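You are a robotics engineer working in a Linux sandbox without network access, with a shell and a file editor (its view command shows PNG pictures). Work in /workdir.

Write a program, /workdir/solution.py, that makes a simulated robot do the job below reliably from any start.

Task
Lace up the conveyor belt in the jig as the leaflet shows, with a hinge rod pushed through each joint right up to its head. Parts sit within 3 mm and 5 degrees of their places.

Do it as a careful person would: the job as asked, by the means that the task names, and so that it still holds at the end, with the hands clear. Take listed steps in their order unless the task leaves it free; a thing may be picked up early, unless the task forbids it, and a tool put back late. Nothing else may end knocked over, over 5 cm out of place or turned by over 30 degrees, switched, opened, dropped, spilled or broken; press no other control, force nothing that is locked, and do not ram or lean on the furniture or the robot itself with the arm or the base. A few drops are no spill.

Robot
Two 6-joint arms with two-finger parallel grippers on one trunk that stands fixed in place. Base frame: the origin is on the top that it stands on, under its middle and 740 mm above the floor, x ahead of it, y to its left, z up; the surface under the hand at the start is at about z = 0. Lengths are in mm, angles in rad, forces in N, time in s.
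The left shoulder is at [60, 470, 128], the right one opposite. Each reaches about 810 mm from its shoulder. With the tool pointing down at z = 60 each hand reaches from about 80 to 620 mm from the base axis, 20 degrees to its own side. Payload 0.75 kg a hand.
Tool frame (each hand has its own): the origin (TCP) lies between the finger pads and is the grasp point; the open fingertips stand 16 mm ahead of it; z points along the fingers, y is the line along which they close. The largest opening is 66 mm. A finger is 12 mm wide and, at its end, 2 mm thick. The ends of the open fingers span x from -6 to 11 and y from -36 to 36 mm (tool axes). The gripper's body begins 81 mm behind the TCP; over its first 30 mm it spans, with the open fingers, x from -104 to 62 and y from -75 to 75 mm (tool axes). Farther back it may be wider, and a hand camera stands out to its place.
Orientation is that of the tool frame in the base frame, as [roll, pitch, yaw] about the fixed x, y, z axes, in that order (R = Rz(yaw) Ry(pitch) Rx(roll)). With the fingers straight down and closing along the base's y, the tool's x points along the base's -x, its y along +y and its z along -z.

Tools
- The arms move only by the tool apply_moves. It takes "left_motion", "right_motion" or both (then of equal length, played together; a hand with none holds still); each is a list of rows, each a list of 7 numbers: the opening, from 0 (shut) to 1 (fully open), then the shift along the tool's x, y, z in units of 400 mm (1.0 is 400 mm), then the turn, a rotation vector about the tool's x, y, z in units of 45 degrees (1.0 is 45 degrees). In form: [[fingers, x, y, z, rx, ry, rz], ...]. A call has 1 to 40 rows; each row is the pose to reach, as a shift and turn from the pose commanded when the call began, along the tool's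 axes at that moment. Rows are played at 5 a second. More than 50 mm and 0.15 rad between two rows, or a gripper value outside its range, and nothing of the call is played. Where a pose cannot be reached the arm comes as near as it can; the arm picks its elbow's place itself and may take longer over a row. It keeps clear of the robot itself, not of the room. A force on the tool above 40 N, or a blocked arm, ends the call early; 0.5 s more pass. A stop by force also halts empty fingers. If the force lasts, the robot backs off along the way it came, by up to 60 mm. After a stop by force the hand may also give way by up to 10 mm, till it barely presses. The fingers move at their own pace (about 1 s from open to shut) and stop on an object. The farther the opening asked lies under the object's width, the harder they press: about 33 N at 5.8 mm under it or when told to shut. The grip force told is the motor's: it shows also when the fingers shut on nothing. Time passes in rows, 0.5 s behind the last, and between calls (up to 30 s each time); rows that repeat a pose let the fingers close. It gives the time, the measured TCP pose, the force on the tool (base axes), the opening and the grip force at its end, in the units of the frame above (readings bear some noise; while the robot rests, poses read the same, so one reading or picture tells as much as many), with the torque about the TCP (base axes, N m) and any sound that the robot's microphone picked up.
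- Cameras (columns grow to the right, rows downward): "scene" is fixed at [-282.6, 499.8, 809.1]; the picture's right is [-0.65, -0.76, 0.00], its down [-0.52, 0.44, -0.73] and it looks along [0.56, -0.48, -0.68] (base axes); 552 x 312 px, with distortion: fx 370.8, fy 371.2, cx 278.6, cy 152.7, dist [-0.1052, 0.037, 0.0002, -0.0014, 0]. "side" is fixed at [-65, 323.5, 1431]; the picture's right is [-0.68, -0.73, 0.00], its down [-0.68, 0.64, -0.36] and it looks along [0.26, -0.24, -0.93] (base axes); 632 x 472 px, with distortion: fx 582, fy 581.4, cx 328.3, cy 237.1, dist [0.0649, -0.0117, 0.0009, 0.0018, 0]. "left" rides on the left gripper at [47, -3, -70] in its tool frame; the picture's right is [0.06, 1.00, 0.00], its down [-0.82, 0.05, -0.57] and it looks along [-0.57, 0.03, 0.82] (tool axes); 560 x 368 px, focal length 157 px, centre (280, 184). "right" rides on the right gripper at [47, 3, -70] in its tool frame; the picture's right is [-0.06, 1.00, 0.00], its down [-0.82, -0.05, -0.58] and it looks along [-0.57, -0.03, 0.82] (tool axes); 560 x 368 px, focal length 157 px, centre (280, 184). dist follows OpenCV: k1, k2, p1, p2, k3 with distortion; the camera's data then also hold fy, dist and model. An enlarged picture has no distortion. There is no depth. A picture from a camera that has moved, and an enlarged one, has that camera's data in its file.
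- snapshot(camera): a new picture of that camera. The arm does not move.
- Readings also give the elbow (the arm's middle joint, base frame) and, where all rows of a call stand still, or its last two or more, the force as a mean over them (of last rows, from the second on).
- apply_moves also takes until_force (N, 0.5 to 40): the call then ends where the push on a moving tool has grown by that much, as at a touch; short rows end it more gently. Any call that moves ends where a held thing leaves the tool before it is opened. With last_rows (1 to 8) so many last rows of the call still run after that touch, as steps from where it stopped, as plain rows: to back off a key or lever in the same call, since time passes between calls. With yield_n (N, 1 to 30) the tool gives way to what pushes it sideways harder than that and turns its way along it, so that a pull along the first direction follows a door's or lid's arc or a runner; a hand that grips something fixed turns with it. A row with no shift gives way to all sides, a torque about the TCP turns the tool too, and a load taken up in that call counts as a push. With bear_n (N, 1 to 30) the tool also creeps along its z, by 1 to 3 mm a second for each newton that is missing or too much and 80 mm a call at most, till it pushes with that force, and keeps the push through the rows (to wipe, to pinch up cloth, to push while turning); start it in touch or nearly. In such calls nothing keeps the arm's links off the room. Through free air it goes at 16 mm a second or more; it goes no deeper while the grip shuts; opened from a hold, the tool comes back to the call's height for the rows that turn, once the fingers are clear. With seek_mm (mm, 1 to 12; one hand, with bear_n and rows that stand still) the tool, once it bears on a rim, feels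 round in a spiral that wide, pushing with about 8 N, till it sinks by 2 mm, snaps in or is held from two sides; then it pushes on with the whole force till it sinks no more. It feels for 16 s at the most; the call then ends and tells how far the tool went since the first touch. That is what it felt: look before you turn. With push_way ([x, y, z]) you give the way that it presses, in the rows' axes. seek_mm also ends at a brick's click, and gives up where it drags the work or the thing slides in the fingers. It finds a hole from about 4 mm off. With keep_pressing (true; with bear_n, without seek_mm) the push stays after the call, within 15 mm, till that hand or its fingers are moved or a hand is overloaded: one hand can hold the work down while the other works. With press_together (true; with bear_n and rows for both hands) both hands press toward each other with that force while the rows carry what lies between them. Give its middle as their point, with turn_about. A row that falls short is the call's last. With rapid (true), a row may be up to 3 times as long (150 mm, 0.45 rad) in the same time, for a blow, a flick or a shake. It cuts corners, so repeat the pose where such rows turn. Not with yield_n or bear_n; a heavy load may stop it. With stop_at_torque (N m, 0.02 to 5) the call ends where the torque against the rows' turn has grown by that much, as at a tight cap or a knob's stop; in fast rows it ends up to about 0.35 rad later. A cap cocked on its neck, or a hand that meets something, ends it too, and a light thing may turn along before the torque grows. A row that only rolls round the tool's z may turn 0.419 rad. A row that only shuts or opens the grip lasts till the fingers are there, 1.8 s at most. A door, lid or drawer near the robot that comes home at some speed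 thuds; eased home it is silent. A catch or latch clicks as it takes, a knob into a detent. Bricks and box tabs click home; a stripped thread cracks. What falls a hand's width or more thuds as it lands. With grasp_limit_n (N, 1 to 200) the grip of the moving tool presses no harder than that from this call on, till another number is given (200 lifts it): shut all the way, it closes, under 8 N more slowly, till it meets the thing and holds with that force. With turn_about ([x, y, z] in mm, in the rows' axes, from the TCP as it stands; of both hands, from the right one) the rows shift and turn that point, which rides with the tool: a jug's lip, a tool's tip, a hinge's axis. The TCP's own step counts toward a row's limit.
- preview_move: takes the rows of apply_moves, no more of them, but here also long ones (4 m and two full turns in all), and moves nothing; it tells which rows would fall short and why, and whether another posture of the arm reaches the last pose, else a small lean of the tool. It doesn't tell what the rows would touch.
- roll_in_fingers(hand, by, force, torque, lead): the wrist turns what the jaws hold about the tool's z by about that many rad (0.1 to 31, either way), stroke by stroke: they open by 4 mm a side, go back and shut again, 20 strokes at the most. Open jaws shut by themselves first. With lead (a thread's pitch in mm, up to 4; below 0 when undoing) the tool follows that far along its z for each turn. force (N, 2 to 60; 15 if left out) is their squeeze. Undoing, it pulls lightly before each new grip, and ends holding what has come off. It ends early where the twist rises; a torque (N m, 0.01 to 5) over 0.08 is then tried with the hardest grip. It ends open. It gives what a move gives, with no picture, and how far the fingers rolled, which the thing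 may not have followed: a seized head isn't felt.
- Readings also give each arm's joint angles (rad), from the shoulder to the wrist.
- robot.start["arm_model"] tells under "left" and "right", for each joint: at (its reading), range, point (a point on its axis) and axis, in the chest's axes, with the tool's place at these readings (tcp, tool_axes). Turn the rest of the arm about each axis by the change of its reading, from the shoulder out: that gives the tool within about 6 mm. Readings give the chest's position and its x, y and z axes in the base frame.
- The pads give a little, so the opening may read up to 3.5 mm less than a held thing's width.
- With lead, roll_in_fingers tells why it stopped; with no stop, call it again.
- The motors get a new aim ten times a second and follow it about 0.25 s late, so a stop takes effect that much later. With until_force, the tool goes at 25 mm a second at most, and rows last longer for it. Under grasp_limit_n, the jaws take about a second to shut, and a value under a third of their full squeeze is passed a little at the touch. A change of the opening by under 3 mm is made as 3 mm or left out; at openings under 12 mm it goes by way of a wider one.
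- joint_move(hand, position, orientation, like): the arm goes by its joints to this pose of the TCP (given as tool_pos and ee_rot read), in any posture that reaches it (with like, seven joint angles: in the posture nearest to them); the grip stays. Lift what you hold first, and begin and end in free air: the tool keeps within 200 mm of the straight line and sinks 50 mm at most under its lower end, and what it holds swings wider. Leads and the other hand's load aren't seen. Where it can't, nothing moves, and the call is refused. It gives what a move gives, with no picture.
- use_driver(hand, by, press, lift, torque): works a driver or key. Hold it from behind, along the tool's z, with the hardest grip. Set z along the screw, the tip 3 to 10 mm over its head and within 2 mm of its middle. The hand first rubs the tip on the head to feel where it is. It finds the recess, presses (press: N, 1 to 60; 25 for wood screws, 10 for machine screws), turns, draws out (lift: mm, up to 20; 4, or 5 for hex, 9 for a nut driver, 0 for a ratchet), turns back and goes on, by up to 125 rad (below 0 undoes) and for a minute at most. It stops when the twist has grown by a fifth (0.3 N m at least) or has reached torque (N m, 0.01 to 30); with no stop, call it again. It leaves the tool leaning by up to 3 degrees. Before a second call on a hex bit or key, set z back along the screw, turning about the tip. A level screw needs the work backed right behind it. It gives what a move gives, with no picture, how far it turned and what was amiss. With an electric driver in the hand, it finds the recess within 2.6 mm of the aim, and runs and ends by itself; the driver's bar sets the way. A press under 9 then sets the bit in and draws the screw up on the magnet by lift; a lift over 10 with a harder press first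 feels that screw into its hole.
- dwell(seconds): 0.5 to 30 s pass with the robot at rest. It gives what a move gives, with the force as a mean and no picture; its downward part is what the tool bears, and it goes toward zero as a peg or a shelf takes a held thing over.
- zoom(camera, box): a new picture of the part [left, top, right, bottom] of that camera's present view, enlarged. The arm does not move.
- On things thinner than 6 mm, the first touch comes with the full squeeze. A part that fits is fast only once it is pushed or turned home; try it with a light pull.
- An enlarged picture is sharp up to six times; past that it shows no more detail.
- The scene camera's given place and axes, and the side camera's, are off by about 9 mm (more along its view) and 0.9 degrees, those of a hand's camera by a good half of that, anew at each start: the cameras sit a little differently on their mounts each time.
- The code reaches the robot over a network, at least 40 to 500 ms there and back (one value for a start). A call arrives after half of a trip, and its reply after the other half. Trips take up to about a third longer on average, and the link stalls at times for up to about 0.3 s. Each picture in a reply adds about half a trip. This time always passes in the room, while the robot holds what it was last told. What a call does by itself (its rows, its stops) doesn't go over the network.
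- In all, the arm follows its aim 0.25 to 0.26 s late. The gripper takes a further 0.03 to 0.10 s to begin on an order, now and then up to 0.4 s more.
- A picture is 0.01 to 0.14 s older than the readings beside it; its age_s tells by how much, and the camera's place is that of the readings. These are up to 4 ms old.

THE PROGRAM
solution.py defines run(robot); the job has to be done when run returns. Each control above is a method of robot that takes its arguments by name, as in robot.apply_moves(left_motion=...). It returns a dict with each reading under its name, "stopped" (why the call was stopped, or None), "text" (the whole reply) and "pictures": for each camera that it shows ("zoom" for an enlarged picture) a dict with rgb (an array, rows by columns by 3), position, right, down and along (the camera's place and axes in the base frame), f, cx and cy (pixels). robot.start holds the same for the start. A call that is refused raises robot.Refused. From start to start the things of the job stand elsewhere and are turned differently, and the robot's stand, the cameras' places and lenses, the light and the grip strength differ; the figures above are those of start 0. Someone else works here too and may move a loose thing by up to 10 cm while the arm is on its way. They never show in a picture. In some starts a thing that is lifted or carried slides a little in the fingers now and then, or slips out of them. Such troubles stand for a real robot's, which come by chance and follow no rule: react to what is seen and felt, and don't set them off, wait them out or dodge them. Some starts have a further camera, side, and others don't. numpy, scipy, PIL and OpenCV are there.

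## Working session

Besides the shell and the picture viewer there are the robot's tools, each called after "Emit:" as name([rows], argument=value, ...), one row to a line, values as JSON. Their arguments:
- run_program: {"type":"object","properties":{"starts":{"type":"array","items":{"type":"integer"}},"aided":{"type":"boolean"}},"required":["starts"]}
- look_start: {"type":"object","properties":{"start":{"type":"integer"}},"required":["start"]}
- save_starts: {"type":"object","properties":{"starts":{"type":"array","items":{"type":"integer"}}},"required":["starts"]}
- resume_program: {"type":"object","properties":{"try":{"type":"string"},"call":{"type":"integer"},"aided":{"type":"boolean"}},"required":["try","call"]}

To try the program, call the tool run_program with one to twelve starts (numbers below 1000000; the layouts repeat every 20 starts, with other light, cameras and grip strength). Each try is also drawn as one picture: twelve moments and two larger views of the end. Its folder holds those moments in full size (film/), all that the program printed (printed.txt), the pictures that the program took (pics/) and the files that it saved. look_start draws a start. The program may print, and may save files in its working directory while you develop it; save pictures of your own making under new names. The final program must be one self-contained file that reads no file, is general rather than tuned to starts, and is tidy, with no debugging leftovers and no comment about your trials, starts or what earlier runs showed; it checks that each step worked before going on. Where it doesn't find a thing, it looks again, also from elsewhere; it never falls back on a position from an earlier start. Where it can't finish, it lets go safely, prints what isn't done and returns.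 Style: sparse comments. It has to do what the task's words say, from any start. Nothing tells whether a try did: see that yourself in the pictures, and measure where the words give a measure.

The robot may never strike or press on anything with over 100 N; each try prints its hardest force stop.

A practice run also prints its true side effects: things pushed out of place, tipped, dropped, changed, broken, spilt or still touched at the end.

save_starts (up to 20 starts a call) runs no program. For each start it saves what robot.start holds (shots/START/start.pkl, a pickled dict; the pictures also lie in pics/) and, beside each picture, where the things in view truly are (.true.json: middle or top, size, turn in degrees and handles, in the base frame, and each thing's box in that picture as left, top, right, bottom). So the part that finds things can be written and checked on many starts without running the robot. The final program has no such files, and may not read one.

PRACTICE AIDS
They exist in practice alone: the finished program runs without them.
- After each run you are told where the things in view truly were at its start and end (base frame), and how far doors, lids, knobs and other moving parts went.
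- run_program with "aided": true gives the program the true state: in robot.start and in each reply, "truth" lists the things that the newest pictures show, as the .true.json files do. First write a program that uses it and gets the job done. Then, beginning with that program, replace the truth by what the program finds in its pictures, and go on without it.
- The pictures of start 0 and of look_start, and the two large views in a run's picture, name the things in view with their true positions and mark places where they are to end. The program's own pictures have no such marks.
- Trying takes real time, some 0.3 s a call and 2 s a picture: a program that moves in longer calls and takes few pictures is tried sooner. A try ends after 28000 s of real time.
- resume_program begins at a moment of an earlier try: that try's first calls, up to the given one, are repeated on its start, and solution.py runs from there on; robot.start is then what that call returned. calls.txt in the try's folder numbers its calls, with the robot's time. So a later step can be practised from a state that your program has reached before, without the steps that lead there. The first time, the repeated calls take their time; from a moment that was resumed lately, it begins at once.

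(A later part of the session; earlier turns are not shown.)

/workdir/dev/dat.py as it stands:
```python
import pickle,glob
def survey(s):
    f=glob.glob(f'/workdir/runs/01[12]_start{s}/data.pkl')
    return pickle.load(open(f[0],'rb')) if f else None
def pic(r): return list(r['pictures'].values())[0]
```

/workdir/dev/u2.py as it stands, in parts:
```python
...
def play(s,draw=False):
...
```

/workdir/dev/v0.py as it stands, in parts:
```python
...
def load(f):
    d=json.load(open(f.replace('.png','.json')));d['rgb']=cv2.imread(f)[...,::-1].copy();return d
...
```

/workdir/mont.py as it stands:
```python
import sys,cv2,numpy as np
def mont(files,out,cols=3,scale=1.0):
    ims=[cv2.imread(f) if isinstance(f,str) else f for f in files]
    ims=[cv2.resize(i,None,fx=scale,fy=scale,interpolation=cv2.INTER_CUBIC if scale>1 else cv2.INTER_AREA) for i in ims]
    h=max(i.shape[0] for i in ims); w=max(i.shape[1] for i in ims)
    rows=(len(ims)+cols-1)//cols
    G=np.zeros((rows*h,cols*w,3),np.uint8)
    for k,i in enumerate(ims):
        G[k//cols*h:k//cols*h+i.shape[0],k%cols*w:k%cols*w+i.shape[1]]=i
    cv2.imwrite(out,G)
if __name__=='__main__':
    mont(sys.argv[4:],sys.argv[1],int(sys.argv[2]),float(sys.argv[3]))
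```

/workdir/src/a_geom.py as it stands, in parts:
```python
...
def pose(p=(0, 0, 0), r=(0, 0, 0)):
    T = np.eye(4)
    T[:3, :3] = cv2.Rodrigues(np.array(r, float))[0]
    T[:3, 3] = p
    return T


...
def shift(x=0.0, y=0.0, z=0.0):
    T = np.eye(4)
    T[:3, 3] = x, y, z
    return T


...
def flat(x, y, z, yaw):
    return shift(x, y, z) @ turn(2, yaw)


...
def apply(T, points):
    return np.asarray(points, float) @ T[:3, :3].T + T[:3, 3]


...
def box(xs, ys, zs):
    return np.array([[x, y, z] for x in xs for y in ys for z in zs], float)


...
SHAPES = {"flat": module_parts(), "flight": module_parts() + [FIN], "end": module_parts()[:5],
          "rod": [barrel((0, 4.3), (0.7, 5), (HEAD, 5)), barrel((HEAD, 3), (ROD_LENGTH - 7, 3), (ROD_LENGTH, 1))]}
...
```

```bash
cd /workdir && cat src/d_arm.py src/z_debug.py build.py
```

```text
# ---------------------------------------------------------------- the arms

FRICTION_LAG = np.array([4, 9, 6, 2.5, 2, 5]) * 1e-3
REACH = 600.0


class Setback(Exception):
    """A step did not work out; it may be tried again."""


def reported_pose(reply, side):
    T = shift(*reply[side + "_tool_pos"])
    T[:3, :3] = Rotation.from_euler("xyz", reply[side + "_ee_rot"]).as_matrix()
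    return T


def reported_camera(picture):
    T = shift(*picture["position"])
    T[:3, :3] = Rotation.from_matrix(np.transpose([picture[k] for k in ("right", "down", "along")])).as_matrix()
    return T


def wrap(angle):
    return (angle + np.pi) % (2 * np.pi) - np.pi


def heading_of(T):
    return np.arctan2(-T[0, 1], T[1, 1])


class Arm:
    def __init__(self, robot, world, side):
        self.robot, self.world, self.side = robot, world, side
        self.offset, self.wander = world.block(JOINT_OFFSET ** 2), world.block(JOINT_DRIFT ** 2)
        self.note(robot.start)
        self.nominal = inv(reported_pose(robot.start, side)) @ reported_camera(robot.start["pictures"][side])
        self.focal, self.size = robot.start["pictures"][side]["f"], robot.start["pictures"][side]["rgb"].shape[:2]
        self.mount, self.q_seen = self.nominal, self.q
        self.command, self.synced = forward(self.q, side), False
        self.sag, self.opening = np.array([0, 0.012, 0, 0, 0, 0]), OPEN
        self.held = self.hold = self.origin = self.gripped = None

    def note(self, reply):
        self.q, self.width = joints(reported_pose(reply, self.side), self.side), reply[self.side + "_grip_width"]

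    def misreading(self):
        return self.world.x[self.offset] + self.world.x[self.wander]

    def tool(self, q=None):
        return forward((self.q if q is None else q) + self.misreading(), self.side)

    def slack(self, T):
        """How far a pose is from the arm's limits, roughly in mm."""
        q, wrist = joints(T, self.side), wrist_of(T, self.side)
        return min(REACH - norm(wrist), norm(wrist[:2]) - 130, 200 * (2.9 - abs(q[5])), 200 * (2.08 - q[4]),
                   200 * (q[4] - 0.3), 200 * (1.17 - q[1] + self.misreading()[1]), 200 * (2.95 - q[2]))

    def between(self, A, B, pace):
        """Poses from A to B, turning the way round that the last joint allows."""
        swing = [joints(T, self.side)[0] for T in (A, B)]
        spin = wrap(heading_of(B) - swing[1]) - wrap(heading_of(A) - swing[0]) + swing[1] - swing[0]
        tilt = twist(inv(turn(2, spin) @ A) @ B)[3:]
        count = int(max(norm(B[:3, 3] - A[:3, 3]) / pace, np.hypot(spin, norm(tilt)) / 0.1)) + 1
        poses = []
        for t in np.arange(1, count + 1) / count:
            T = turn(2, t * spin) @ A @ pose(r=t * tilt)
            T[:3, 3] = (1 - t) * A[:3, 3] + t * B[:3, 3]
            wrist = wrist_of(T, self.side)
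            T[:2, 3] -= wrist[:2] * max(0, 1 - np.sqrt(max(REACH ** 2 - wrist[2] ** 2, 1)) / norm(wrist[:2]))
            poses.append(T)
        return poses

    def play(self, commands):
        for k in range(0, len(commands), 24):
            rows = [[self.opening / OPEN, *twist(inv(self.command) @ T) / np.repeat([400, np.pi / 4], 3)]
                    for T in commands[k:k + 24]]
            reply = self.robot.apply_moves(**{self.side + "_motion": np.array(rows).tolist()})
            self.command = commands[k:k + 24][-1]
            self.note(reply)
            if reply["stopped"] or "short" in reply["text"]:
                self.command, self.synced = forward(self.q - self.sag, self.side), False
                raise Setback(f"the {self.side} arm was stopped")
            if self.held and self.opening == 0 and self.width < 0.5 * self.gripped:
                raise Setback("the part slipped out of the hand")

    def move(self, *poses, pace=30, learn=0.7):
        """Moves through true poses. The commands lead by the joints' friction lag and allow for their sag."""
        path = [self.tool()]
        for T in poses:
            path += self.between(path[-1], T, pace)
        Q = np.array([joints(T, self.side) for T in path]) - self.misreading()
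        lead, commands = np.zeros(6), []
        for before, q in zip(Q, Q[1:]):
            lead = np.clip(lead + (q - before) / 0.0015, -1, 1)
            commands.append(forward(q + lead * FRICTION_LAG - self.sag, self.side))
        self.play(commands + commands[-1:])
        LOG.append(('move', self.side, pace, learn, Q, lead, self.sag.copy(), self.q, self.held is not None))  #D
        self.sag += learn * np.clip(self.q - Q[-1], -0.02, 0.02)
        return self.tool()[:3, 3] - poses[-1][:3, 3]

    def synchronise(self):
        """Rows count from the commanded pose, which only an absolute move makes known."""
        if not self.synced:
            target = forward(self.q - self.sag, self.side)
            self.note(self.robot.joint_move(hand=self.side, position=target[:3, 3].tolist(),
                                            orientation=Rotation.from_matrix(target[:3, :3]).as_euler("xyz").tolist()))
            self.command, self.synced = target, True

    def fingers(self, opening):
        self.opening = opening
        self.play([self.command] * 2)

    def picture(self, around=None, scale=1.0):
        """A picture; enlarged about a point in the tool's frame if one is given."""
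        if around is None:
            picture = self.robot.snapshot(camera=self.side)["pictures"][self.side]
        else:
            p, size = apply(inv(self.mount), around), np.array(self.size[::-1])
            corner = np.clip(p[:2] / p[2] * self.focal + size / 2 - size / scale / 2, 0, size - size / scale)
            picture = self.robot.zoom(camera=self.side, box=np.r_[corner, corner + size / scale].tolist())["pictures"]["zoom"]
        view = View(picture, picture["f"] / self.focal)
        view.arm, view.q = self, joints(reported_camera(picture) @ inv(self.nominal), self.side)
        view.hidden = cv2.dilate(view.paint(inv(self.mount), finger_parts(self.width)), np.ones((3, 3)))
        self.world.drift(self.wander, norm(view.q - self.q_seen))
        self.q_seen = view.q
        SHOTS.append((view, picture))  #D
        return view

    def calibrate(self):
        self.mount, share = camera_mount(self.picture([0, 0, 0], 2.3), self.side, self.width)
        return share > 0.8

    def grasp(self, thing, T, low, high):
        """Shuts the fingers on a thing that lies at T; they centre it."""
        self.fingers(0)
        say('width', self.width)  #D
        if not low < self.width < high:
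            raise Setback("the fingers did not close on the part")
        self.held, self.hold, self.origin, self.gripped = thing, inv(self.tool()) @ T, T, self.width
        self.hold[1, 3] -= apply(self.hold, apply(inv(self.hold), [FINGER_X, 0, 12]) * [1, 0, 1])[1] * (thing.kind == "rod")
        self.world.things.remove(thing)

    def release(self, opening):
        self.held = None
        self.fingers(opening)

    def check_hold(self, view):
        """Measures where the held thing sits in the hand."""
        M0, parts, hidden = inv(self.mount) @ self.hold, self.held.parts, view.hidden
        if self.held.kind == "rod":
            S, reaches = spread((3, 1, 1.5), (0.001, 0.04, 0.012)), (10, 8, 5, 3, 2)
        else:
            S, reaches = spread(3, 0.05), (12, 8, 5, 3, 2)
        fit = Fit(view, lambda M: view.outline(M, parts, hidden), self.held.colour, M0, S, reaches=reaches)
        if fit.share: say('hold', f'{fit.share:.2f} n {fit.count:.0f}', twist(inv(M0) @ fit.M) * [1, 1, 1, 57, 57, 57], 'w', self.width, 'tip', fit.good[fit.points[:, 0] > 148].astype(int) if self.held.kind == 'rod' else ''); FITS.append((view, fit))  #D
        if fit.share < (0.3 if self.held.kind == "rod" else 0.6):
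            raise Setback("the part is not in the hand as it was")
        self.hold = self.mount @ fit.M
        return fit

    def mask_held(self, view):
        view.hidden = view.hidden | cv2.dilate(view.paint(inv(self.mount) @ self.hold, self.held.parts), np.ones((3, 3)))


import pickle, traceback, os
np.set_printoptions(suppress=True, linewidth=200, precision=1)
LOG, SHOTS, FITS, LINES, REPLIES, MARKS = [], [], [], [], [], []
SAVE = True
def say(*a):
    LINES.append(' '.join(str(x) for x in a))
def desc(T): return np.r_[T[:3,3],Rotation.from_matrix(T[:3,:3]).as_euler('xyz',degrees=True)].round(2)
_measure = Map.measure
def measure(self, view, thing, start=None):
    fit = _measure(self, view, thing, start); FITS.append((view, fit))
    view.__dict__.setdefault('notes', []).append(f"{thing.kind}{thing.slot if thing.slot is not None else ''}{'*' if start is not None else ''}:{fit.share:.2f}/{fit.count:.0f}" + (f"/s{fit.surprise:.1f}" if fit.share else ''))
    return fit
Map.measure = measure
def shown(job, view):
    n = len(SHOTS); im = SHOTS[-1][1]['rgb'][..., ::-1].copy()
    if not hasattr(view, 'told'): say(f'  [{n}] call {len(REPLIES) - 1}', view.arm.side[0], *[x for x in getattr(view, 'notes', []) if '0.00/0' not in x])
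    view.told = True
    for m in MARKS: cv2.polylines(im, [np.round(m * 16).astype(np.int32)], True, (0, 255, 255), 1, cv2.LINE_AA, 4)
    MARKS.clear()
    for v, f in FITS:
        if v is view and f.share:
            for u, g in zip(v.pixels(apply(f.M, f.points)), f.good):
                cv2.circle(im, tuple(np.round(u * 16).astype(int).tolist()), 8, (0, 255, 0) if g else (0, 0, 255), -1, cv2.LINE_AA, 4)
    cv2.putText(im, str(n), (5, 360), 0, .7, (0, 255, 255), 2)
    if SAVE: cv2.imwrite(f'v{n:03d}.jpg', im, [cv2.IMWRITE_JPEG_QUALITY, 92])
    FITS[:] = [x for x in FITS if x[0] is view]
    if len(SHOTS) > 1: SHOTS[-2] = None
class Tap:
    def __init__(s, robot): s.r = robot; s.start = robot.start; s.Refused = robot.Refused; REPLIES.append(('start', {}, robot.start))
    def __getattr__(s, name):
        def call(**kw):
            r = getattr(s.r, name)(**kw); REPLIES.append((name, kw, r))
            if name == 'apply_moves' and (r['stopped'] or 'short' in r['text']): say('STOP', len(REPLIES) - 1, r['stopped'], r['text'][:300])
            return r
        return call
_run = run
def run(robot):
    try: _run(Tap(robot))
    except Exception: say(traceback.format_exc()); print('EXC', traceback.format_exc()[-300:])
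    finally:
        open('log.txt', 'w').write('\n'.join(LINES) + '\n'); pickle.dump((REPLIES, LOG), open('rec.pkl', 'wb'))
import glob,sys,re
final='final' in sys.argv
s=''.join(open(f).read() for f in sorted(glob.glob('/workdir/src/[a-%s]_*.py'%('y' if final else 'z'))))
if final: s=''.join(l for l in s.splitlines(True) if not l.rstrip().endswith('#D'))
open('/workdir/solution.py','w').write(s);compile(s,'solution.py','exec');print(len(s.splitlines()),'lines')
```

```bash
cd /workdir && cat src/e_job.py
```

```text
# ---------------------------------------------------------------- the job

def depth_in(points, T, low, high):
    """Least distance from points to a box in frame T; below zero inside it."""
    gap = np.maximum(low - apply(inv(T), points), apply(inv(T), points) - high)
    return np.min(norm(np.maximum(gap, 0), axis=1) + np.minimum(gap.max(1), 0))


def hand_points(opening):
    w = opening / 2
    layers = [((-2, 8), (w + 2,), 16), ((-6, 12), (w + 7,), 4), ((-10, 14), (w, w + 14), -8),
              ((-16, 16), (w, w + 25, w + 48), -24), ((-28, 0, 28), (0, 30, w + 48), -55),
              ((-104, -70, -35, 0, 35, 62), (0, 38, 75), -81), ((-104, -50, 0, 62), (0, 75), -111), ((40, 70), (22,), -62),
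              ((-40, 40), (40,), -160)]
    return np.array([[x, s * y, z] for xs, ys, z in layers for x in xs for y in ys for s in (1, -1)], float)


VIEWPOINTS = {"right": [(320, -400, 260, 90), (320, -210, 240, 90), (250, -330, 230, 130), (400, -300, 230, 50),
                        (330, -120, 200, 90), (200, -250, 240, 90), (400, -450, 220, 90)],
              "left": [(300, 400, 260, -90), (300, 220, 260, -90), (330, 20, 170, -180), (420, 300, 230, 0),
                       (230, 250, 230, -170), (440, 250, 220, -90), (170, 170, 240, -90), (330, 480, 230, -40)]}
ROD_GRIP = fingers_at(15.5, 0, -4, 0, 0.17)
OVER_JOINT = fingers_at(25, 0, 58, 0, 0.05)


class Job:
    def __init__(self, robot):
        self.robot, self.world = robot, Map()
        self.arms = {side: Arm(robot, self.world, side) for side in SIDES}
        self.belt = {}

    # ------------------------------------------------------------ looking

    def look(self, arm, discover=False, around=None, scale=1.0, hold=True):
        view, world = arm.picture(around, scale), self.world
        if arm.held:
            view.hold = hold and arm.check_hold(view)
            arm.mask_held(view)
        for thing in sorted(world.things, key=lambda t: norm(world.relative(view, t)[:3, 3])):
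            world.track(view, thing)
        if discover:
            world.discover_modules(view)
            if arm.side == "right":
                world.discover_rods(view, RACK_Z)
        shown(self, view)  #D
        return view

    def loose(self, *kinds):
        return [t for t in self.world.things if t.kind in kinds and t.slot is None]

    def member(self, k):
        return self.belt[k] if k else self.world.jig

    def slot(self, k):
        return self.world.pose(self.world.jig) @ shift(-PITCH * k)

    def bore(self, k):
        return self.world.pose(self.member(k - 1)) @ BORE

    def park(self, arm):
        s = SIDES[arm.side]
        if arm.tool()[1, 3] * s < 370 or arm.tool()[2, 3] < 200:
            self.travel(arm, fingers_at(300, 400 * s, 260, -s * np.pi / 2, -0.17))

    def use(self, side):
        for arm in self.arms.values():
            if arm.side != side:
                self.park(arm)
        return self.arms[side]

    def search(self, side, enough, at_least=0):
        """Looks from one place after another until enough has been found."""
        for n, (x, y, z, heading) in enumerate(VIEWPOINTS[side]):
            if n >= at_least and enough():
                return True
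            arm = self.use(side)
            arm.opening = OPEN
            self.travel(arm, fingers_at(x, y, z, np.radians(heading), -0.2))
            self.look(arm, discover=True)
        return enough()

    def survey(self):
        for arm in self.arms.values():
            arm.synchronise()
            arm.calibrate()
        self.search("right", lambda: len(self.loose("rod")) >= 5, 2)
        self.search("left", lambda: self.world.jig and len(self.loose("flat")) >= 3 and len(self.loose("flight")) >= 2, 3)
        say('map', *[f'{t.kind}{desc(self.world.pose(t))[[0, 1, 5]].round()}{t.fin:.0f}' for t in self.world.things])  #D
        if not self.world.jig:
            raise Setback("the jig was not found")

    # ------------------------------------------------------------ keeping clear

    def clearance(self, points, skip=None):
        """Least distance from points to what stands about; the leaflet's place is only known roughly."""
        world, gaps = self.world, [np.inf]
        for thing in world.things:
            if thing is not skip and thing.kind != "rod":
                T = world.pose(thing)
                gaps.append(depth_in(points, T, [-27, -HALF_LENGTH, -30], [27, HALF_LENGTH, THICK]))
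                if thing.kind == "flight" or (thing.slot is None and thing.fin > -10):
                    gaps.append(depth_in(points, T, FIN.min(0), FIN.max(0)))
        gaps.append(np.min(norm(points[:, :2], axis=1) - np.where(points[:, 2] < 130, 55, 35)))
        for s in (1, -1):
            gaps.append(np.min(norm(points[:, :2] - [60, 470 * s], axis=1) - np.where(points[:, 2] < 60, 115, 70)))
        if world.jig:
            J = world.pose(world.jig)
            gaps.append(depth_in(points, J, [-237, 76.5, -40], [55, 90, 15]))
            gaps.append(depth_in(points, J, [-237, -82, -40], [55, 90, -3]))
            gaps.append(8 + 0.3 * depth_in(points, J @ shift(55, 0, -PLATE_Z) @ turn(1, 0.47), [0, -350, 0], [200, 195, 300]))
            gaps.append(8 + 0.3 * (250 - apply(inv(J), points)[:, 0].max()))
        return min(gaps)

    def travel(self, arm, goal):
        """Goes to a pose by way of free air, turning where there is room."""
        here, body = arm.tool(), hand_points(arm.opening)
        if arm.held:
            body = np.vstack([body, apply(arm.hold, np.vstack(arm.held.parts)[::7])])
        lowest = [apply(T, body)[:, 2].min() for T in (here, goal)]
        routes = []
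        for height in (60, 95):
            A, B = (shift(z=max(0, height - low)) @ T for T, low in zip((here, goal), lowest))
            routes.append([A, B])
            for x, y in ((270, 230), (330, 330)):
                hub = [shift(x - T[0, 3], y * SIDES[arm.side] - T[1, 3]) @ T for T in (A, B)]
                routes += [[A, hub[0], B], [A, hub[1], B], [A, *hub, B]]
        scores = []
        for route in routes:
            path = [T for A, B in zip(route, route[1:]) for T in arm.between(A, B, 30)]
            gaps = [min(self.clearance(apply(T, body)), 10 + arm.slack(T)) for T in path]
            scores.append(min(gaps) - min(12, gaps[-1], self.clearance(apply(route[0], body))) + 0.01 * np.mean(np.minimum(gaps, 30)))
            if scores[-1] > -1:
                break
        say('route', np.round(scores, 1))  #D
        return arm.move(*routes[int(np.argmax(scores))], goal)

    # ------------------------------------------------------------ modules

    def choose_grip(self, modules, k):
        """The module, arm and grip on a knuckle with the most room, here and in the jig."""
        options = []
        for module in modules:
            for arm in self.arms.values():
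                for flip in (np.eye(4), HALF_TURN):
                    for y, lean, cost in [(y, lean, a + b) for y, a in ((9.5, 0), (-28.5, 5), (47.5, 8))
                                          for lean, b in ((15, 0), (24, 3), (9, 4))]:
                        grip = fingers_at(-21, y, 4, np.pi, -np.radians(lean))
                        pick, place = self.world.pose(module) @ flip @ grip, self.slot(k) @ grip
                        slack = min(arm.slack(T) for T in (pick, shift(z=50) @ pick, place, shift(-22, 0, 35) @ place))
                        if slack < -5:
                            continue
                        room = min(self.clearance(apply(pick, hand_points(36)), module),
                                   self.clearance(apply(shift(-22) @ place, hand_points(20)[16:])))
                        options.append((min(room, 15) * 2 + min(slack, 25) - cost - 3 * (arm.side == "right")
                                        - 4 * max(0, 4 - room), module, arm, flip, grip, room, slack))
        if not options:
            raise Setback("no module is within reach")
        best = max(options, key=lambda o: o[0])
        say('grip', best[2].side, desc(self.world.pose(best[1]) @ best[3])[[0, 1, 5]], desc(best[4]), f'room {best[5]:.0f} slack {best[6]:.0f}')  #D
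        return best[1:5]

    def pick_module(self, k):
        world, kind = self.world, "flight" if k in FLIGHT_SLOTS else "flat"
        if not any(self.search(side, lambda: self.loose(kind)) for side in ("left", "right")):
            raise Setback(f"no {kind} module was found")
        module, arm, flip, grip = self.choose_grip(self.loose(kind), k)
        self.use(arm.side).opening = 36
        self.travel(arm, shift(z=55) @ world.pose(module) @ flip @ grip)
        self.confirm(arm, module, kind)
        arm.move(world.pose(module) @ flip @ shift(-4, 0, 22) @ grip, pace=10)
        self.confirm(arm, module, kind)
        e = arm.move(world.pose(module) @ flip @ grip, pace=6)
        say('pick err', e)  #D
        self.confirm(arm, module, kind)
        arm.grasp(module, world.pose(module) @ flip, 14, 20)
        arm.move(shift(z=15) @ arm.tool(), pace=8)
        self.look(arm)
        return arm

    def confirm(self, arm, thing, kind):
        view = self.look(arm, discover=kind != "rod")
        if thing.seen is not view:
            self.world.things = [t for t in self.world.things if t is not thing and (t.kind != "rod" or kind != "rod" or t.seen is view)]
            raise Setback("the part is no longer where it was")
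        if thing.kind != kind:
            raise Setback("the module is of the other kind")

    def place_module(self, arm, k):
        world, module, last = self.world, arm.held, self.member(k - 1)

        def at(x, y, z):
            return world.pose(last) @ shift(x - PITCH, y, z) @ inv(arm.hold)

        def offset():
            return twist(inv(world.pose(last) @ shift(-PITCH)) @ arm.tool() @ arm.hold) * [1, 1, 1, 57.3, 57.3, 57.3]

        self.use(arm.side)
        self.travel(arm, at(-28, -2, 28))
        self.look(arm)
        say('hover', offset())  #D
        arm.move(at(-34, -2, 5), pace=8)
        self.look(arm)
        for x in (-28, -22):
            arm.move(at(x, -0.5, 2.5), pace=3)
        if self.look(arm) is not last.seen:
            raise Setback("the end of the belt cannot be made out")
        say('seen', offset())  #D
        arm.move(at(-18.5, 0.2, 1), pace=3, learn=0.5)
        say('slide', offset())  #D
        for x, sweeps in ((-9, (0.2, 2.5, -2, 3.5, -3)), (3, (0, 1.5, -1.5))):
            for y in sweeps:
                arm.move(at(x, y, 0), pace=2.5, learn=0)
                say('slide', x, y, offset())  #D
                if offset()[0] > x - 4.5:
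                    break
            else:
                arm.move(at(-30, 0, 1), pace=5, learn=0)
                raise Setback("the knuckles did not mesh")
        arm.release(30)
        module.slot, self.belt[k] = k, module
        world.put(module, world.pose(last) @ shift(-PITCH), spread((3, 2, 0.3), (0.004, 0.004, 0.02)))
        world.things.append(module)
        arm.move(shift(-3, 0, 20) @ arm.tool(), pace=10, learn=0.3)

    def close_up(self, arm, k):
        """Checks that module k lies in its place, and pushes it up to the belt if it is short."""
        world, module = self.world, self.belt[k]

        def behind(gap, z=0.0):
            return self.slot(k) @ fingers_at(-32 - gap, 9.5, 6 + z, np.pi, -0.2)

        for _ in range(3):
            arm.opening = 30
            self.travel(arm, behind(-8, 70))
            view = self.look(arm)
            x, y, _, _, _, yaw = twist(inv(self.slot(k)) @ world.pose(module))
            say('placed', module.seen is view, desc(inv(self.slot(k)) @ world.pose(module)))  #D
            if module.seen is not view or x < -12 or abs(y) > 4 or abs(yaw) > 0.08:
                world.things.remove(self.belt.pop(k))
                self.look(arm, discover=True)
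                raise Setback("the module does not lie in its place")
            if (inv(world.pose(self.member(k - 1))) @ world.pose(module))[0, 3] > -PITCH - 1.3 and x > -2:
                return
            arm.opening = 0
            arm.move(behind(8 - x, 25), behind(8 - x), pace=8)
            arm.move(behind(-4), behind(4), pace=3, learn=0)
            self.shake_belt()

    def shake_belt(self):
        for module in self.belt.values():
            self.world.loosen(module, spread((0.7, 0.7, 0.05), (0, 0, 0.005)))

    def add_module(self, k):
        arm = next((arm for arm in self.arms.values() if arm.held), self.arms["left"])
        if k not in self.belt:
            arm = arm if arm.held else self.pick_module(k)
            self.place_module(arm, k)
        self.close_up(self.use(arm.side), k)

    # ------------------------------------------------------------ rods

    def pick_rod(self, arm, k):
        world = self.world
        if not self.search("right", lambda: self.loose("rod")):
            raise Setback("no rod was found")
        rod = min(self.loose("rod"), key=lambda t: abs(apply(inv(self.bore(k)) @ world.pose(t), [ROD_LENGTH, 0, 0])[1]))
        arm.opening = 34
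        self.travel(arm, shift(z=70) @ world.pose(rod) @ ROD_GRIP)
        self.confirm(arm, rod, "rod")
        arm.move(shift(z=22) @ world.pose(rod) @ ROD_GRIP, pace=10)
        self.confirm(arm, rod, "rod")
        arm.move(shift(z=8) @ world.pose(rod) @ ROD_GRIP, pace=5)
        e = arm.move(world.pose(rod) @ ROD_GRIP, pace=4)
        say('rod pick err', e)  #D
        self.confirm(arm, rod, "rod")
        arm.grasp(rod, world.pose(rod), 2, 7)
        arm.move(shift(z=30) @ arm.tool(), pace=8)

    def thread_rod(self, arm, k):
        world, module = self.world, self.member(k - 1)

        def at(x, y, z):
            return self.bore(k) @ shift(x - ROD_LENGTH, y, z) @ inv(arm.hold)

        def offset():
            return twist(inv(self.bore(k)) @ arm.tool() @ arm.hold @ shift(ROD_LENGTH)) * [1, 1, 1, 57.3, 57.3, 57.3]

        def aim(hold=True):
            return self.look(arm, around=apply(arm.hold, [55, 0, 0]), scale=2.5, hold=hold)

        self.travel(arm, self.bore(k) @ OVER_JOINT)
        self.look(arm, hold=False)
        arm.move(at(-10, 0, 60), at(-10, 0, 22), pace=20)
        aim()
        say('tip', offset())  #D
        arm.move(at(-42, 0, 12), at(-30, 0, 5), pace=6)
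        view = aim(hold=False)
        if not world.sight_bore(view, module):
            raise Setback("the bore cannot be made out")
        shown(self, view); say('bore', offset())  #D
        for x, z in ((-22, 2), (-15, 0.5), (-9, 0)):
            arm.move(at(x, 0, z), pace=3)
            say('run', offset())  #D
        view = aim()
        world.sight_bore(view, module)
        shown(self, view); say('aimed', offset())  #D
        arm.move(at(-3, 0, 0), pace=3)
        for x in (8, 24, 43, 62, 81, 100, 117):
            for y, z in ((0, 0), (0, 1.5), (1.5, 0), (-1.5, 0), (0, -1.5)):
                arm.move(at(x, y, z), pace=3 if x < 10 else 5, learn=0)
                say('in', x, y, z, offset(), REPLIES[-1][2]['right_ft_force'])  #D
                if offset()[0] > x - 5:
                    break
                arm.move(at(offset()[0] - 6, 0, 0), pace=4, learn=0)
            else:
                arm.move(at(-25, 0, 0), pace=6, learn=0)
                raise Setback("the rod did not go in")
        arm.release(26)
        module.pinned = True
        arm.move(shift(z=25) @ arm.tool(), pace=8, learn=0.3)

    def seat_rod(self, arm, k):
        module = self.member(k - 1)

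        def behind(gap, z=0.0):
            return self.bore(k) @ fingers_at(-HEAD - 5 - gap, 0, z - 2, 0, 0.17)

        for press, allowed in ((5, -9), (10, 1.0), (15, 1.5), (None, 2.0)):
            self.shake_belt()
            arm.opening = 0
            arm.move(shift(z=35) @ arm.tool(), self.bore(k) @ OVER_JOINT, pace=20)
            view = self.look(arm, around=apply(inv(arm.tool()) @ self.bore(k), [0, 0, 0]), scale=2.2)
            gap = self.world.protrusion(view, module)
            shown(self, view); say('gap', gap, module.seen is view)  #D
            if gap is not None and gap < allowed:
                return
            if press is None:
                raise Setback("the rod is not in up to its head")
            gap = 36 if gap is None else gap
            arm.move(behind(gap + 22, 25), behind(gap + 22, 3), pace=12)
            for back in (gap + 13, gap + 5, 3, -press):
                e = arm.move(behind(back), pace=4, learn=0.7 * (back > gap + 3))
                say('push', round(back), e, REPLIES[-1][2]['right_ft_force'])  #D
            arm.move(behind(10), pace=5, learn=0)

    def add_rod(self, k):
        arm = self.use("right")
        if not self.member(k - 1).pinned:
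            if not arm.held:
                self.pick_rod(arm, k)
            self.thread_rod(arm, k)
        self.seat_rod(arm, k)

    # ------------------------------------------------------------ the whole

    def put_back(self, arm):
        """Lays the held part down where it was taken from."""
        thing, goal = arm.held, arm.origin @ inv(arm.hold)
        self.travel(arm, shift(z=40) @ goal)
        self.look(arm, hold=False)
        arm.move(shift(z=10) @ goal, pace=8)
        arm.move(shift(z=0.5) @ goal, pace=4, learn=0)
        arm.release(34)
        self.world.put(thing, arm.origin, spread((5, 5, 0.3), (0.003, 0.003, 0.05)))
        self.world.things.append(thing)
        arm.move(shift(z=50) @ arm.tool(), pace=10)

    def recover(self, regrip):
        for arm in self.arms.values():
            arm.synchronise()
            if arm.held and arm.width < 0.5 * arm.gripped:
                arm.held = None
            if not arm.held and arm.opening < 20:
                arm.fingers(30)
            if arm.tool()[2, 3] < 110:
                arm.move(shift(z=45) @ arm.tool(), pace=10)
            if arm.held and regrip:
                self.put_back(arm)

    def attempt(self, action, *args):
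        """Runs a step, and again after each setback; every third time with a new grip."""
        for tries in range(9):
            try:
                if tries:
                    self.recover(tries % 3 == 0)
                action(*args)
                return True
            except (Setback, self.robot.Refused) as trouble:
                print(f"{action.__name__}{args}: {trouble}")
                say('SETBACK', action.__name__, args, trouble)  #D
        return False

    def leave(self):
        self.recover(regrip=True)
        for arm in self.arms.values():
            arm.opening = OPEN
            self.park(arm)


def run(robot):
    job = Job(robot)
    todo = list(LEAFLET)
    if job.attempt(job.survey):
        while todo and job.attempt(job.add_module if todo[0][0] == "module" else job.add_rod, todo[0][1]):
            todo.pop(0)
    job.attempt(job.leave)
    print("Not done: " + ", ".join(f"{what} {k}" for what, k in todo) if todo else "The belt is laced.")
```

```bash
cd /workdir && ls runs | tail -30; ls dev; ls shots/0 shots/0/pics; python - <<'E'
import json,glob
d=json.load(open(glob.glob('shots/0/pics/*scene.true.json')[0]))
print(json.dumps(d)[:2500])
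E
cat dev/load.py dev/u2.py
```

```text
011_start0
011_start1
011_start2
011_start3
011_start4
011_start5
011_start6
011_start7
011_start8
011_start9
012_start10
012_start11
012_start12
012_start13
012_start14
012_start15
012_start16
012_start17
012_start18
012_start19
013_start1
014_start1
015_start1
015_start2
016_start3
016_start4
016_start5
016_start6
016_start7
016_start8
arm.pkl
dat.py
fing.pkl
kin.py
load.py
t1.py
t2.py
t3.py
t4.py
u1.py
u2.py
u3.py
u4.py
v0.py
shots/0:
pics
start.pkl

shots/0/pics:
000_left.json
000_left.png
000_left.true.json
000_right.json
000_right.png
000_right.true.json
000_scene.json
000_scene.png
000_scene.true.json
000_side.json
000_side.png
000_side.true.json
{"time_s": 0.0, "things": [{"name": "flight module", "centre": [263.0, 316.0, 26.0], "size": [151.0, 54.0, 52.0], "yaw": 25.0, "tilt": 0, "foot_top_z": [0.0, 52.0], "box": [171, 223, 227, 263]}, {"name": "hinge rod", "centre": [349.0, -331.0, 25.0], "size": [10.0, 10.0, 155.0], "yaw": -29.0, "tilt": 90, "foot_top_z": [19.0, 31.0], "box": [327, 117, 371, 124]}, {"name": "flat belt module", "centre": [153.0, 104.0, 8.0], "size": [151.0, 54.0, 16.0], "yaw": 46.0, "tilt": 0, "foot_top_z": [0.0, 16.0], "box": [261, 216, 320, 238]}, {"name": "hinge rod", "centre": [381.0, -349.0, 25.0], "size": [10.0, 10.0, 155.0], "yaw": 151.0, "tilt": 90, "foot_top_z": [19.0, 31.0], "box": [325, 111, 368, 118]}, {"name": "flat belt module", "centre": [325.0, 160.0, 8.0], "size": [151.0, 54.0, 16.0], "yaw": -77.0, "tilt": 0, "foot_top_z": [0.0, 16.0], "box": [209, 179, 260, 219]}, {"name": "hinge rod", "centre": [412.0, -366.0, 25.0], "size": [10.0, 10.0, 155.0], "yaw": 151.0, "tilt": 90, "foot_top_z": [19.0, 31.0], "box": [322, 105, 364, 112]}, {"name": "flight module", "centre": [500.0, 170.0, 26.0],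 "size": [151.0, 54.0, 52.0], "yaw": -92.0, "tilt": 0, "foot_top_z": [0.0, 52.0], "box": [174, 147, 226, 181]}, {"name": "hinge rod", "centre": [442.0, -383.0, 25.0], "size": [10.0, 10.0, 155.0], "yaw": 151.0, "tilt": 90, "foot_top_z": [19.0, 31.0], "box": [319, 100, 361, 106]}, {"name": "flat belt module", "centre": [421.0, 208.0, 8.0], "size": [151.0, 54.0, 16.0], "yaw": -93.0, "tilt": 0, "foot_top_z": [0.0, 16.0], "box": [175, 172, 230, 202]}, {"name": "hinge rod", "centre": [473.0, -400.0, 25.0], "size": [10.0, 10.0, 155.0], "yaw": 151.0, "tilt": 90, "foot_top_z": [19.0, 31.0], "box": [317, 95, 357, 101]}, {"name": "rod rack", "centre": [411.0, -366.0, 13.0], "size": [100.0, 180.0, 26.0], "yaw": -119.0, "tilt": 0, "foot_top_z": [0.0, 26.0], "box": [323, 95, 364, 131]}, {"name": "family tray lid", "centre": [355.0, 745.0, 14.0], "size": [277.0, 193.0, 28.0], "yaw": 0.0, "tilt": 0, "foot_top_z": [0.0, 28.0], "box": [-5, 251, 64, 316]}, {"name": "probe chart", "centre": [634.0, -905.0, 133.0], "size": [420.0, 193.0, 265.0], "yaw": -90.0, "tilt": 0, "foot_top_z": [0.0, 265.0], "box": [340, -12, 428, 73]}]}
import glob,sys
sys.path.insert(0,'/workdir');sys.path.insert(0,'/workdir/dev')
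exec(''.join(open(f).read() for f in sorted(glob.glob('/workdir/src/[a-y]_*.py'))))
from dat import *
from mont import mont
np.set_printoptions(suppress=True,linewidth=200,precision=2)
def Tof(r,side):
    T=np.eye(4);T[:3,3]=r[side+'_tool_pos'];T[:3,:3]=Rotation.from_euler('xyz',r[side+'_ee_rot']).as_matrix();return T
def desc(T): return np.r_[T[:3,3],Rotation.from_matrix(T[:3,:3]).as_euler('xyz',degrees=True)].round(2)
def contour(im,mask,col,k=1):
    m=cv2.resize(mask,None,fx=k,fy=k,interpolation=cv2.INTER_NEAREST)
    cv2.drawContours(im,cv2.findContours(m,cv2.RETR_LIST,cv2.CHAIN_APPROX_NONE)[0],-1,col,1)
def dots(im,v,f,k=1):
    for u,g in zip(v.pixels(apply(f.M,f.points)),f.good): cv2.circle(im,tuple(np.round(((u+.5)*k-.5)*16).astype(int)),12,(0,255,0) if g else (0,0,255),-1,cv2.LINE_AA,4)
def verbose():
    m0=Map.measure
    def m(s,view,thing,start=None):
        f=m0(s,view,thing,start);print('   ',thing.kind,desc(s.pose(thing))[[0,1,5]].round(),'start' if start is not None else '',f'share {f.share:.2f} n {f.count:.0f}',f'sur {f.surprise:.1f} swell {f.swell:.2f}' if f.share else '',f'exp {s.exposed(view,thing):.2f} fin {thing.fin:.0f}');return f
    Map.measure=m
from load import *
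import time
def camT(p):
    T=np.eye(4);T[:3,:3]=Rotation.from_matrix(np.array([p['right'],p['down'],p['along']]).T).as_matrix();T[:3,3]=p['position'];return T
class FA:
    def __init__(s,m,side,st,z):
        s.m,s.side=m,side;s.offset=m.block(JOINT_OFFSET**2);s.wander=m.block(JOINT_DRIFT**2)
        s.nom=inv(Tof(st,side))@camT(st['pictures'][side]);s.mount=camera_mount(View(z,2.54),side,66)[0];s.q=joints(Tof(st,side),side)
    def tool(s,q): return forward(q+s.m.x[s.offset]+s.m.x[s.wander],s.side)@np.eye(4)
    def view(s,p):
        v=View(p);v.arm=s;v.q=joints(camT(p)@inv(s.nom),s.side);s.m.drift(s.wander,norm(v.q-s.q));s.q=v.q
        v.hidden=cv2.dilate(v.paint(inv(s.mount),finger_parts(66)),np.ones((3,3)));return v
def play(s,draw=False):
    th,o=survey(s);m=Map();A={side:FA(m,side,o[0][1],pic(o[k][1])) for side,k in (('left',1),('right',2))};ims=[];log=[]
    for tag,r in o:
        if tag not in('survey','rack'): continue
        side=list(r['pictures'])[0];v=A[side].view(pic(r));t=time.time();tr=''
        for x in sorted(m.things,key=lambda x:norm(m.relative(v,x)[:3,3])): tr+='+' if m.track(v,x) else '-' if m.exposed(v,x)>.6 and norm(m.relative(v,x)[:3,3])<520 else '.'
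        n=len(m.things);m.discover_modules(v)
        if side=='right': m.discover_rods(v,RACK_Z)
        log.append(f'{tr}/{len(m.things)-n}')
        if draw:
            im=pic(r)['rgb'][...,::-1].copy()
            for x in m.things: contour(im,v.paint(m.relative(v,x),x.parts),(0,255,0) if x.seen is v else (0,0,255))
            ims.append(im)
    err=[]
    for x in m.things:
        if x.kind=='end': continue
        p=apply(m.pose(x),[77.5*(x.kind=='rod'),0,0]);t=min(th,key=lambda t:norm(p[:2]-t['centre'][:2])+100*(('rod' in t['name'] and 'rack' not in t['name'])!=(x.kind=='rod')))
        err.append(f"{x.kind[:3]}{'' if x.kind in t['name'] else '!'}{norm(p[:2]-t['centre'][:2]):.0f}"+('!' if x.kind=='rod' and m.pose(x)[1,0]<0 else ''))
    print(s,*log,'|',*err,'jig',desc(m.pose(m.jig))[[0,1,5]].round(0) if m.jig else None,flush=True)
    return m,ims
if __name__=='__main__':
    if '-v' in sys.argv: verbose();sys.argv.remove('-v')
    S=[int(a) for a in sys.argv[1:]] or [s for s in range(20) if s!=4];ims=[]
    for s in S: ims+=play(s,len(S)<4)[1]
    if ims: mont(ims,'/workdir/pics/a.png',4,.85)
```

View /workdir/start0/pics/000_side.png

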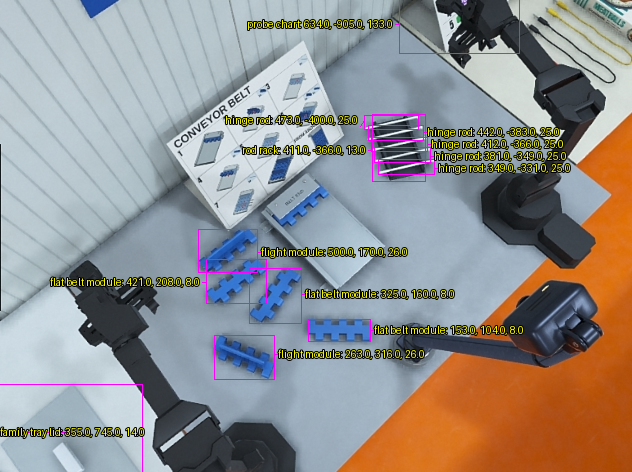

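```bash
cd /workdir/dev && cat dat.py && export OPENBLAS_NUM_THREADS=1 && cat > lay.py <<'E'
from u2 import *
import pickle
out={}
for s in range(20):
    try:
        th,o=survey(s)
        m,_=play(s)
        out[s]=dict(truth=th,jig=m.pose(m.jig),things=[(t.kind,m.pose(t)) for t in m.things])
    except Exception as e: print(s,'ERR',e)
pickle.dump(out,open('lay.pkl','wb'))
E
time python lay.py
```

```text
import pickle,glob
def survey(s):
    f=glob.glob(f'/workdir/runs/01[12]_start{s}/data.pkl')
    return pickle.load(open(f[0],'rb')) if f else None
def pic(r): return list(r['pictures'].values())[0]
0 /3 +++/2 ++.+./0 ...../3 ++++..../0 +++...../2 +++++...../0 | fli6 fla9 fla8 fla7 fli9 rod10 rod10 rod10 rod9 rod10 jig None
0 ERR 'NoneType' object has no attribute 'base'
1 /5 ++++./1 +...../0 ....../5 ++++++...../0 ++++++...../0 ++++++...../0 | fla!2 fla1 fli2 fla2 fla2 rod1 rod2 rod3 rod2 rod2 jig [405.   2.  -0.]
2 /3 ++./3 +...../0 ....../5 ++++++...../0 +++.++...../0 ++++++...../0 | fla!4 fla3 fla3 fli4 fla2 rod0 rod0 rod1 rod0 rod1 jig [457.   4.  -0.]
3 /3 +.+/2 +..../0 ...../0 +..../5 ++++++..../0 ++++++..../0 | fla!8 fla7 fli8 fla7 fla4 rod4 rod4 rod4 rod4 jig [360.  55.  -1.]
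4 ERR cannot unpack non-iterable NoneType object
5 /4 ++.+/2 ++.+../0 -...../4 ..+++-..../0 +++++...../0 ++++....../0 | fla!7 fla7 fli7 fla7 fla6 rod3 rod2 rod2 rod3 jig [409.  -1.  -0.]
6 /3 ++./2 .+.+./1 +...../4 ++++++..../1 +++.++...../0 ++++++-..../0 | fla6 fli10 fli7 fla6 fla4 rod2 rod3 rod3 rod3 rod3 jig [458.  50.  -1.]
7 /4 ++.+/1 +.+../1 ....../5 +++++-+..../0 ++++++...../0 ++++++...../0 | fla!3 fla3 fla3 fli3 fla2 rod3 rod4 rod3 rod3 rod3 jig [457.   0.  -1.]
8 /4 +.++/2 +++.../0 -...../4 +++++.+.../0 ++++.+..../0 ++++-...../0 | fla9 fla!10 fli11 fla10 fla12 rod12 rod12 rod12 rod12 jig [410. -55.   0.]
9 /3 ++./2 .+++./1 -...../2 +++...../0 ++....../2 ++++....../0 | fla!10 fla8 fla9 fla7 fli9 rod5 rod5 rod4 rod3 jig [413. -50.  -0.]
10 /4 ++++/2 ++++.+/0 -...../2 +......./0 +++...../0 ++-...../2 | fli8 fli6 fla6 fla6 fla7 rod2 rod3 rod2 rod3 jig [308. -46.  -1.]
11 /3 ++./2 +..../1 +...../3 +++++..../0 +++++..../0 ++++...../1 | fla!5 fla8 fla7 fli7 fla6 rod8 rod8 rod8 rod8 jig [359. -53.  -0.]
12 /3 ++./3 +++.../0 +...../0 +...../0 +...../0 ....../3 | fla!2 fla4 fla4 fli4 fla5 rod0 rod0 rod0 jig [406. -51.   0.]
13 /4 ++../2 +...../0 ....../4 ++++-...../1 ++++++...../0 ++++++...../0 | fla!9 fla6 fli9 fli!7 fla7 rod1 rod1 rod2 rod1 rod2 jig [459.   4.  -0.]
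14 /3 ++./3 ++..../0 +...../4 ++..++..../0 +++++...../1 +++++....../0 | fla!9 fla9 fla9 fla10 fli10 rod7 rod8 rod8 rod8 rod8 jig [410. -53.   0.]
15 /5 ++.++/1 ++++../0 +...../3 +++++..../0 ++++...../2 ++++++...../0 | fla!11 fli12 fla9 fla9 fla10 rod6 rod5 rod6 rod5 rod6 jig [398. -44.   0.]
16 /4 +.++/1 ++.../1 -...../3 +++++..../0 +++....../0 ++-....../1 | fla!2 fla1 fli4 fla2 fla1 rod6 rod7 rod7 rod7 jig [404. -49.  -0.]
17 /4 ++.+/1 ..+../1 ....../4 ++++-...../1 ++++.+-..../0 ++++++...../0 | fla!11 fla7 fli!7 fli6 fla9 rod1 rod1 rod0 rod0 rod1 jig [451.   4.   1.]
18 /5 +.+++/1 ++++../0 -...../4 ++++++..../0 ++++....../1 +++++....../0 | fli4 fli7 fla6 fla7 fla5 rod10 rod11 rod11 rod11 rod9 jig [402. -55.  -1.]
19 /3 ++./3 +.++../0 -...../3 ++++...../1 ++++....../1 +++++....../0 | fli6 fla5 fla6 fla3 fli8 rod4 rod5 rod6 rod6 rod5 jig [407. -51.  -1.]
real	2m36.326s
user	2m35.692s
sys	0m14.207s
```

```bash
cd /workdir/dev && export OPENBLAS_NUM_THREADS=1 && cat > lay2.py <<'E'
from load import *
import pickle,json
L=pickle.load(open('lay.pkl','rb'))
JX={0:(407,-50),4:None}
ims=[];out={}
for s in range(20):
    th={}
    for f in glob.glob(f'/workdir/shots/{s}/pics/*.true.json')+glob.glob(f'/workdir/shots/{s+20}/pics/*.true.json'):
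        for t in json.load(open(f))['things']: th[(t['name'],tuple(np.round(np.array(t['centre'])/8)))]=t if (t['name'],tuple(np.round(np.array(t['centre'])/8))) not in th else th[(t['name'],tuple(np.round(np.array(t['centre'])/8)))]
    th=[t for t in th.values() if 'module' in t['name'] or 'rod' in t['name']]
    u=[]
    for t in th:
        if not any(t['name']==x['name'] and norm(np.array(t['centre'])-x['centre'])<12 for x in u): u.append(t)
    th=u
    j=L[s]['jig'][:2,3] if s in L else (407,-50) if s==0 else (459,0)
    j=(min((307,357,407,457),key=lambda x:abs(x-j[0])),min((-50,0,50),key=lambda x:abs(x-j[1])))
    out[s]=dict(jig=j,things=th)
    im=np.full((330,520,3),235,np.uint8)
    P=lambda p:np.round(np.c_[260-p[:,1]*.45,300-p[:,0]*.45]).astype(np.int32)
    J=flat(*j,0,0)
    cv2.fillConvexPoly(im,cv2.convexHull(P(apply(J,box((-237,55),(-82,88),(0,))))),(170,170,170))
    for k in range(6): cv2.polylines(im,[cv2.convexHull(P(apply(J@shift(-38*k),box((-19,19),(-75,75),(0,)))))],True,(90,90,90))
    for t in th:
        T=flat(*t['centre'],np.radians(t['yaw']+90))
        if 'module' in t['name']:
            for p in SHAPES['flat']: cv2.fillConvexPoly(im,cv2.convexHull(P(apply(T,p))),(200,80,0) if 'flight' in t['name'] else (240,180,120))
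        elif 'rack' in t['name']: pass
        else: cv2.line(im,*map(tuple,P(apply(T,[[-77,0,0],[77,0,0]])).tolist()),(0,0,0),2)
    for c,r in (((0,0),55),((60,470),100),((60,-470),100)): cv2.circle(im,tuple(P(np.array([c]))[0].tolist()),int(r*.45),(0,0,200),1)
    cv2.putText(im,f'{s} {j} n{sum("module" in t["name"] for t in th)}',(5,20),0,.6,(0,0,0),1);ims.append(im)
pickle.dump(out,open('layouts.pkl','wb'))
mont(ims,'/workdir/pics/a.png',4,.95)
E
python lay2.py; grep -h -A12 -i "truly\|true" ../runs/016_start4/printed.txt | head -20; ls ../runs/016_start4 | head; grep map ../runs/016_start4/log.txt
```

```text
calls.txt
film
film.png
log.txt
pics
printed.txt
rec.pkl
solution.py
v003.jpg
v004.jpg
map flat[ 429. -119.   83.]-211 rod[ 324. -338.   83.]0 rod[ 360. -343.   83.]0 rod[ 428. -352.   83.]0 rod[ 394. -347.   83.]0 rod[ 463. -356.   82.]0 end[457.  13.   1.]0 flight[288. 401.  96.]100 flat[282. 260.  78.]-119 flat[92. 57.  4.]-142 flight[552. 325.  88.]12
```

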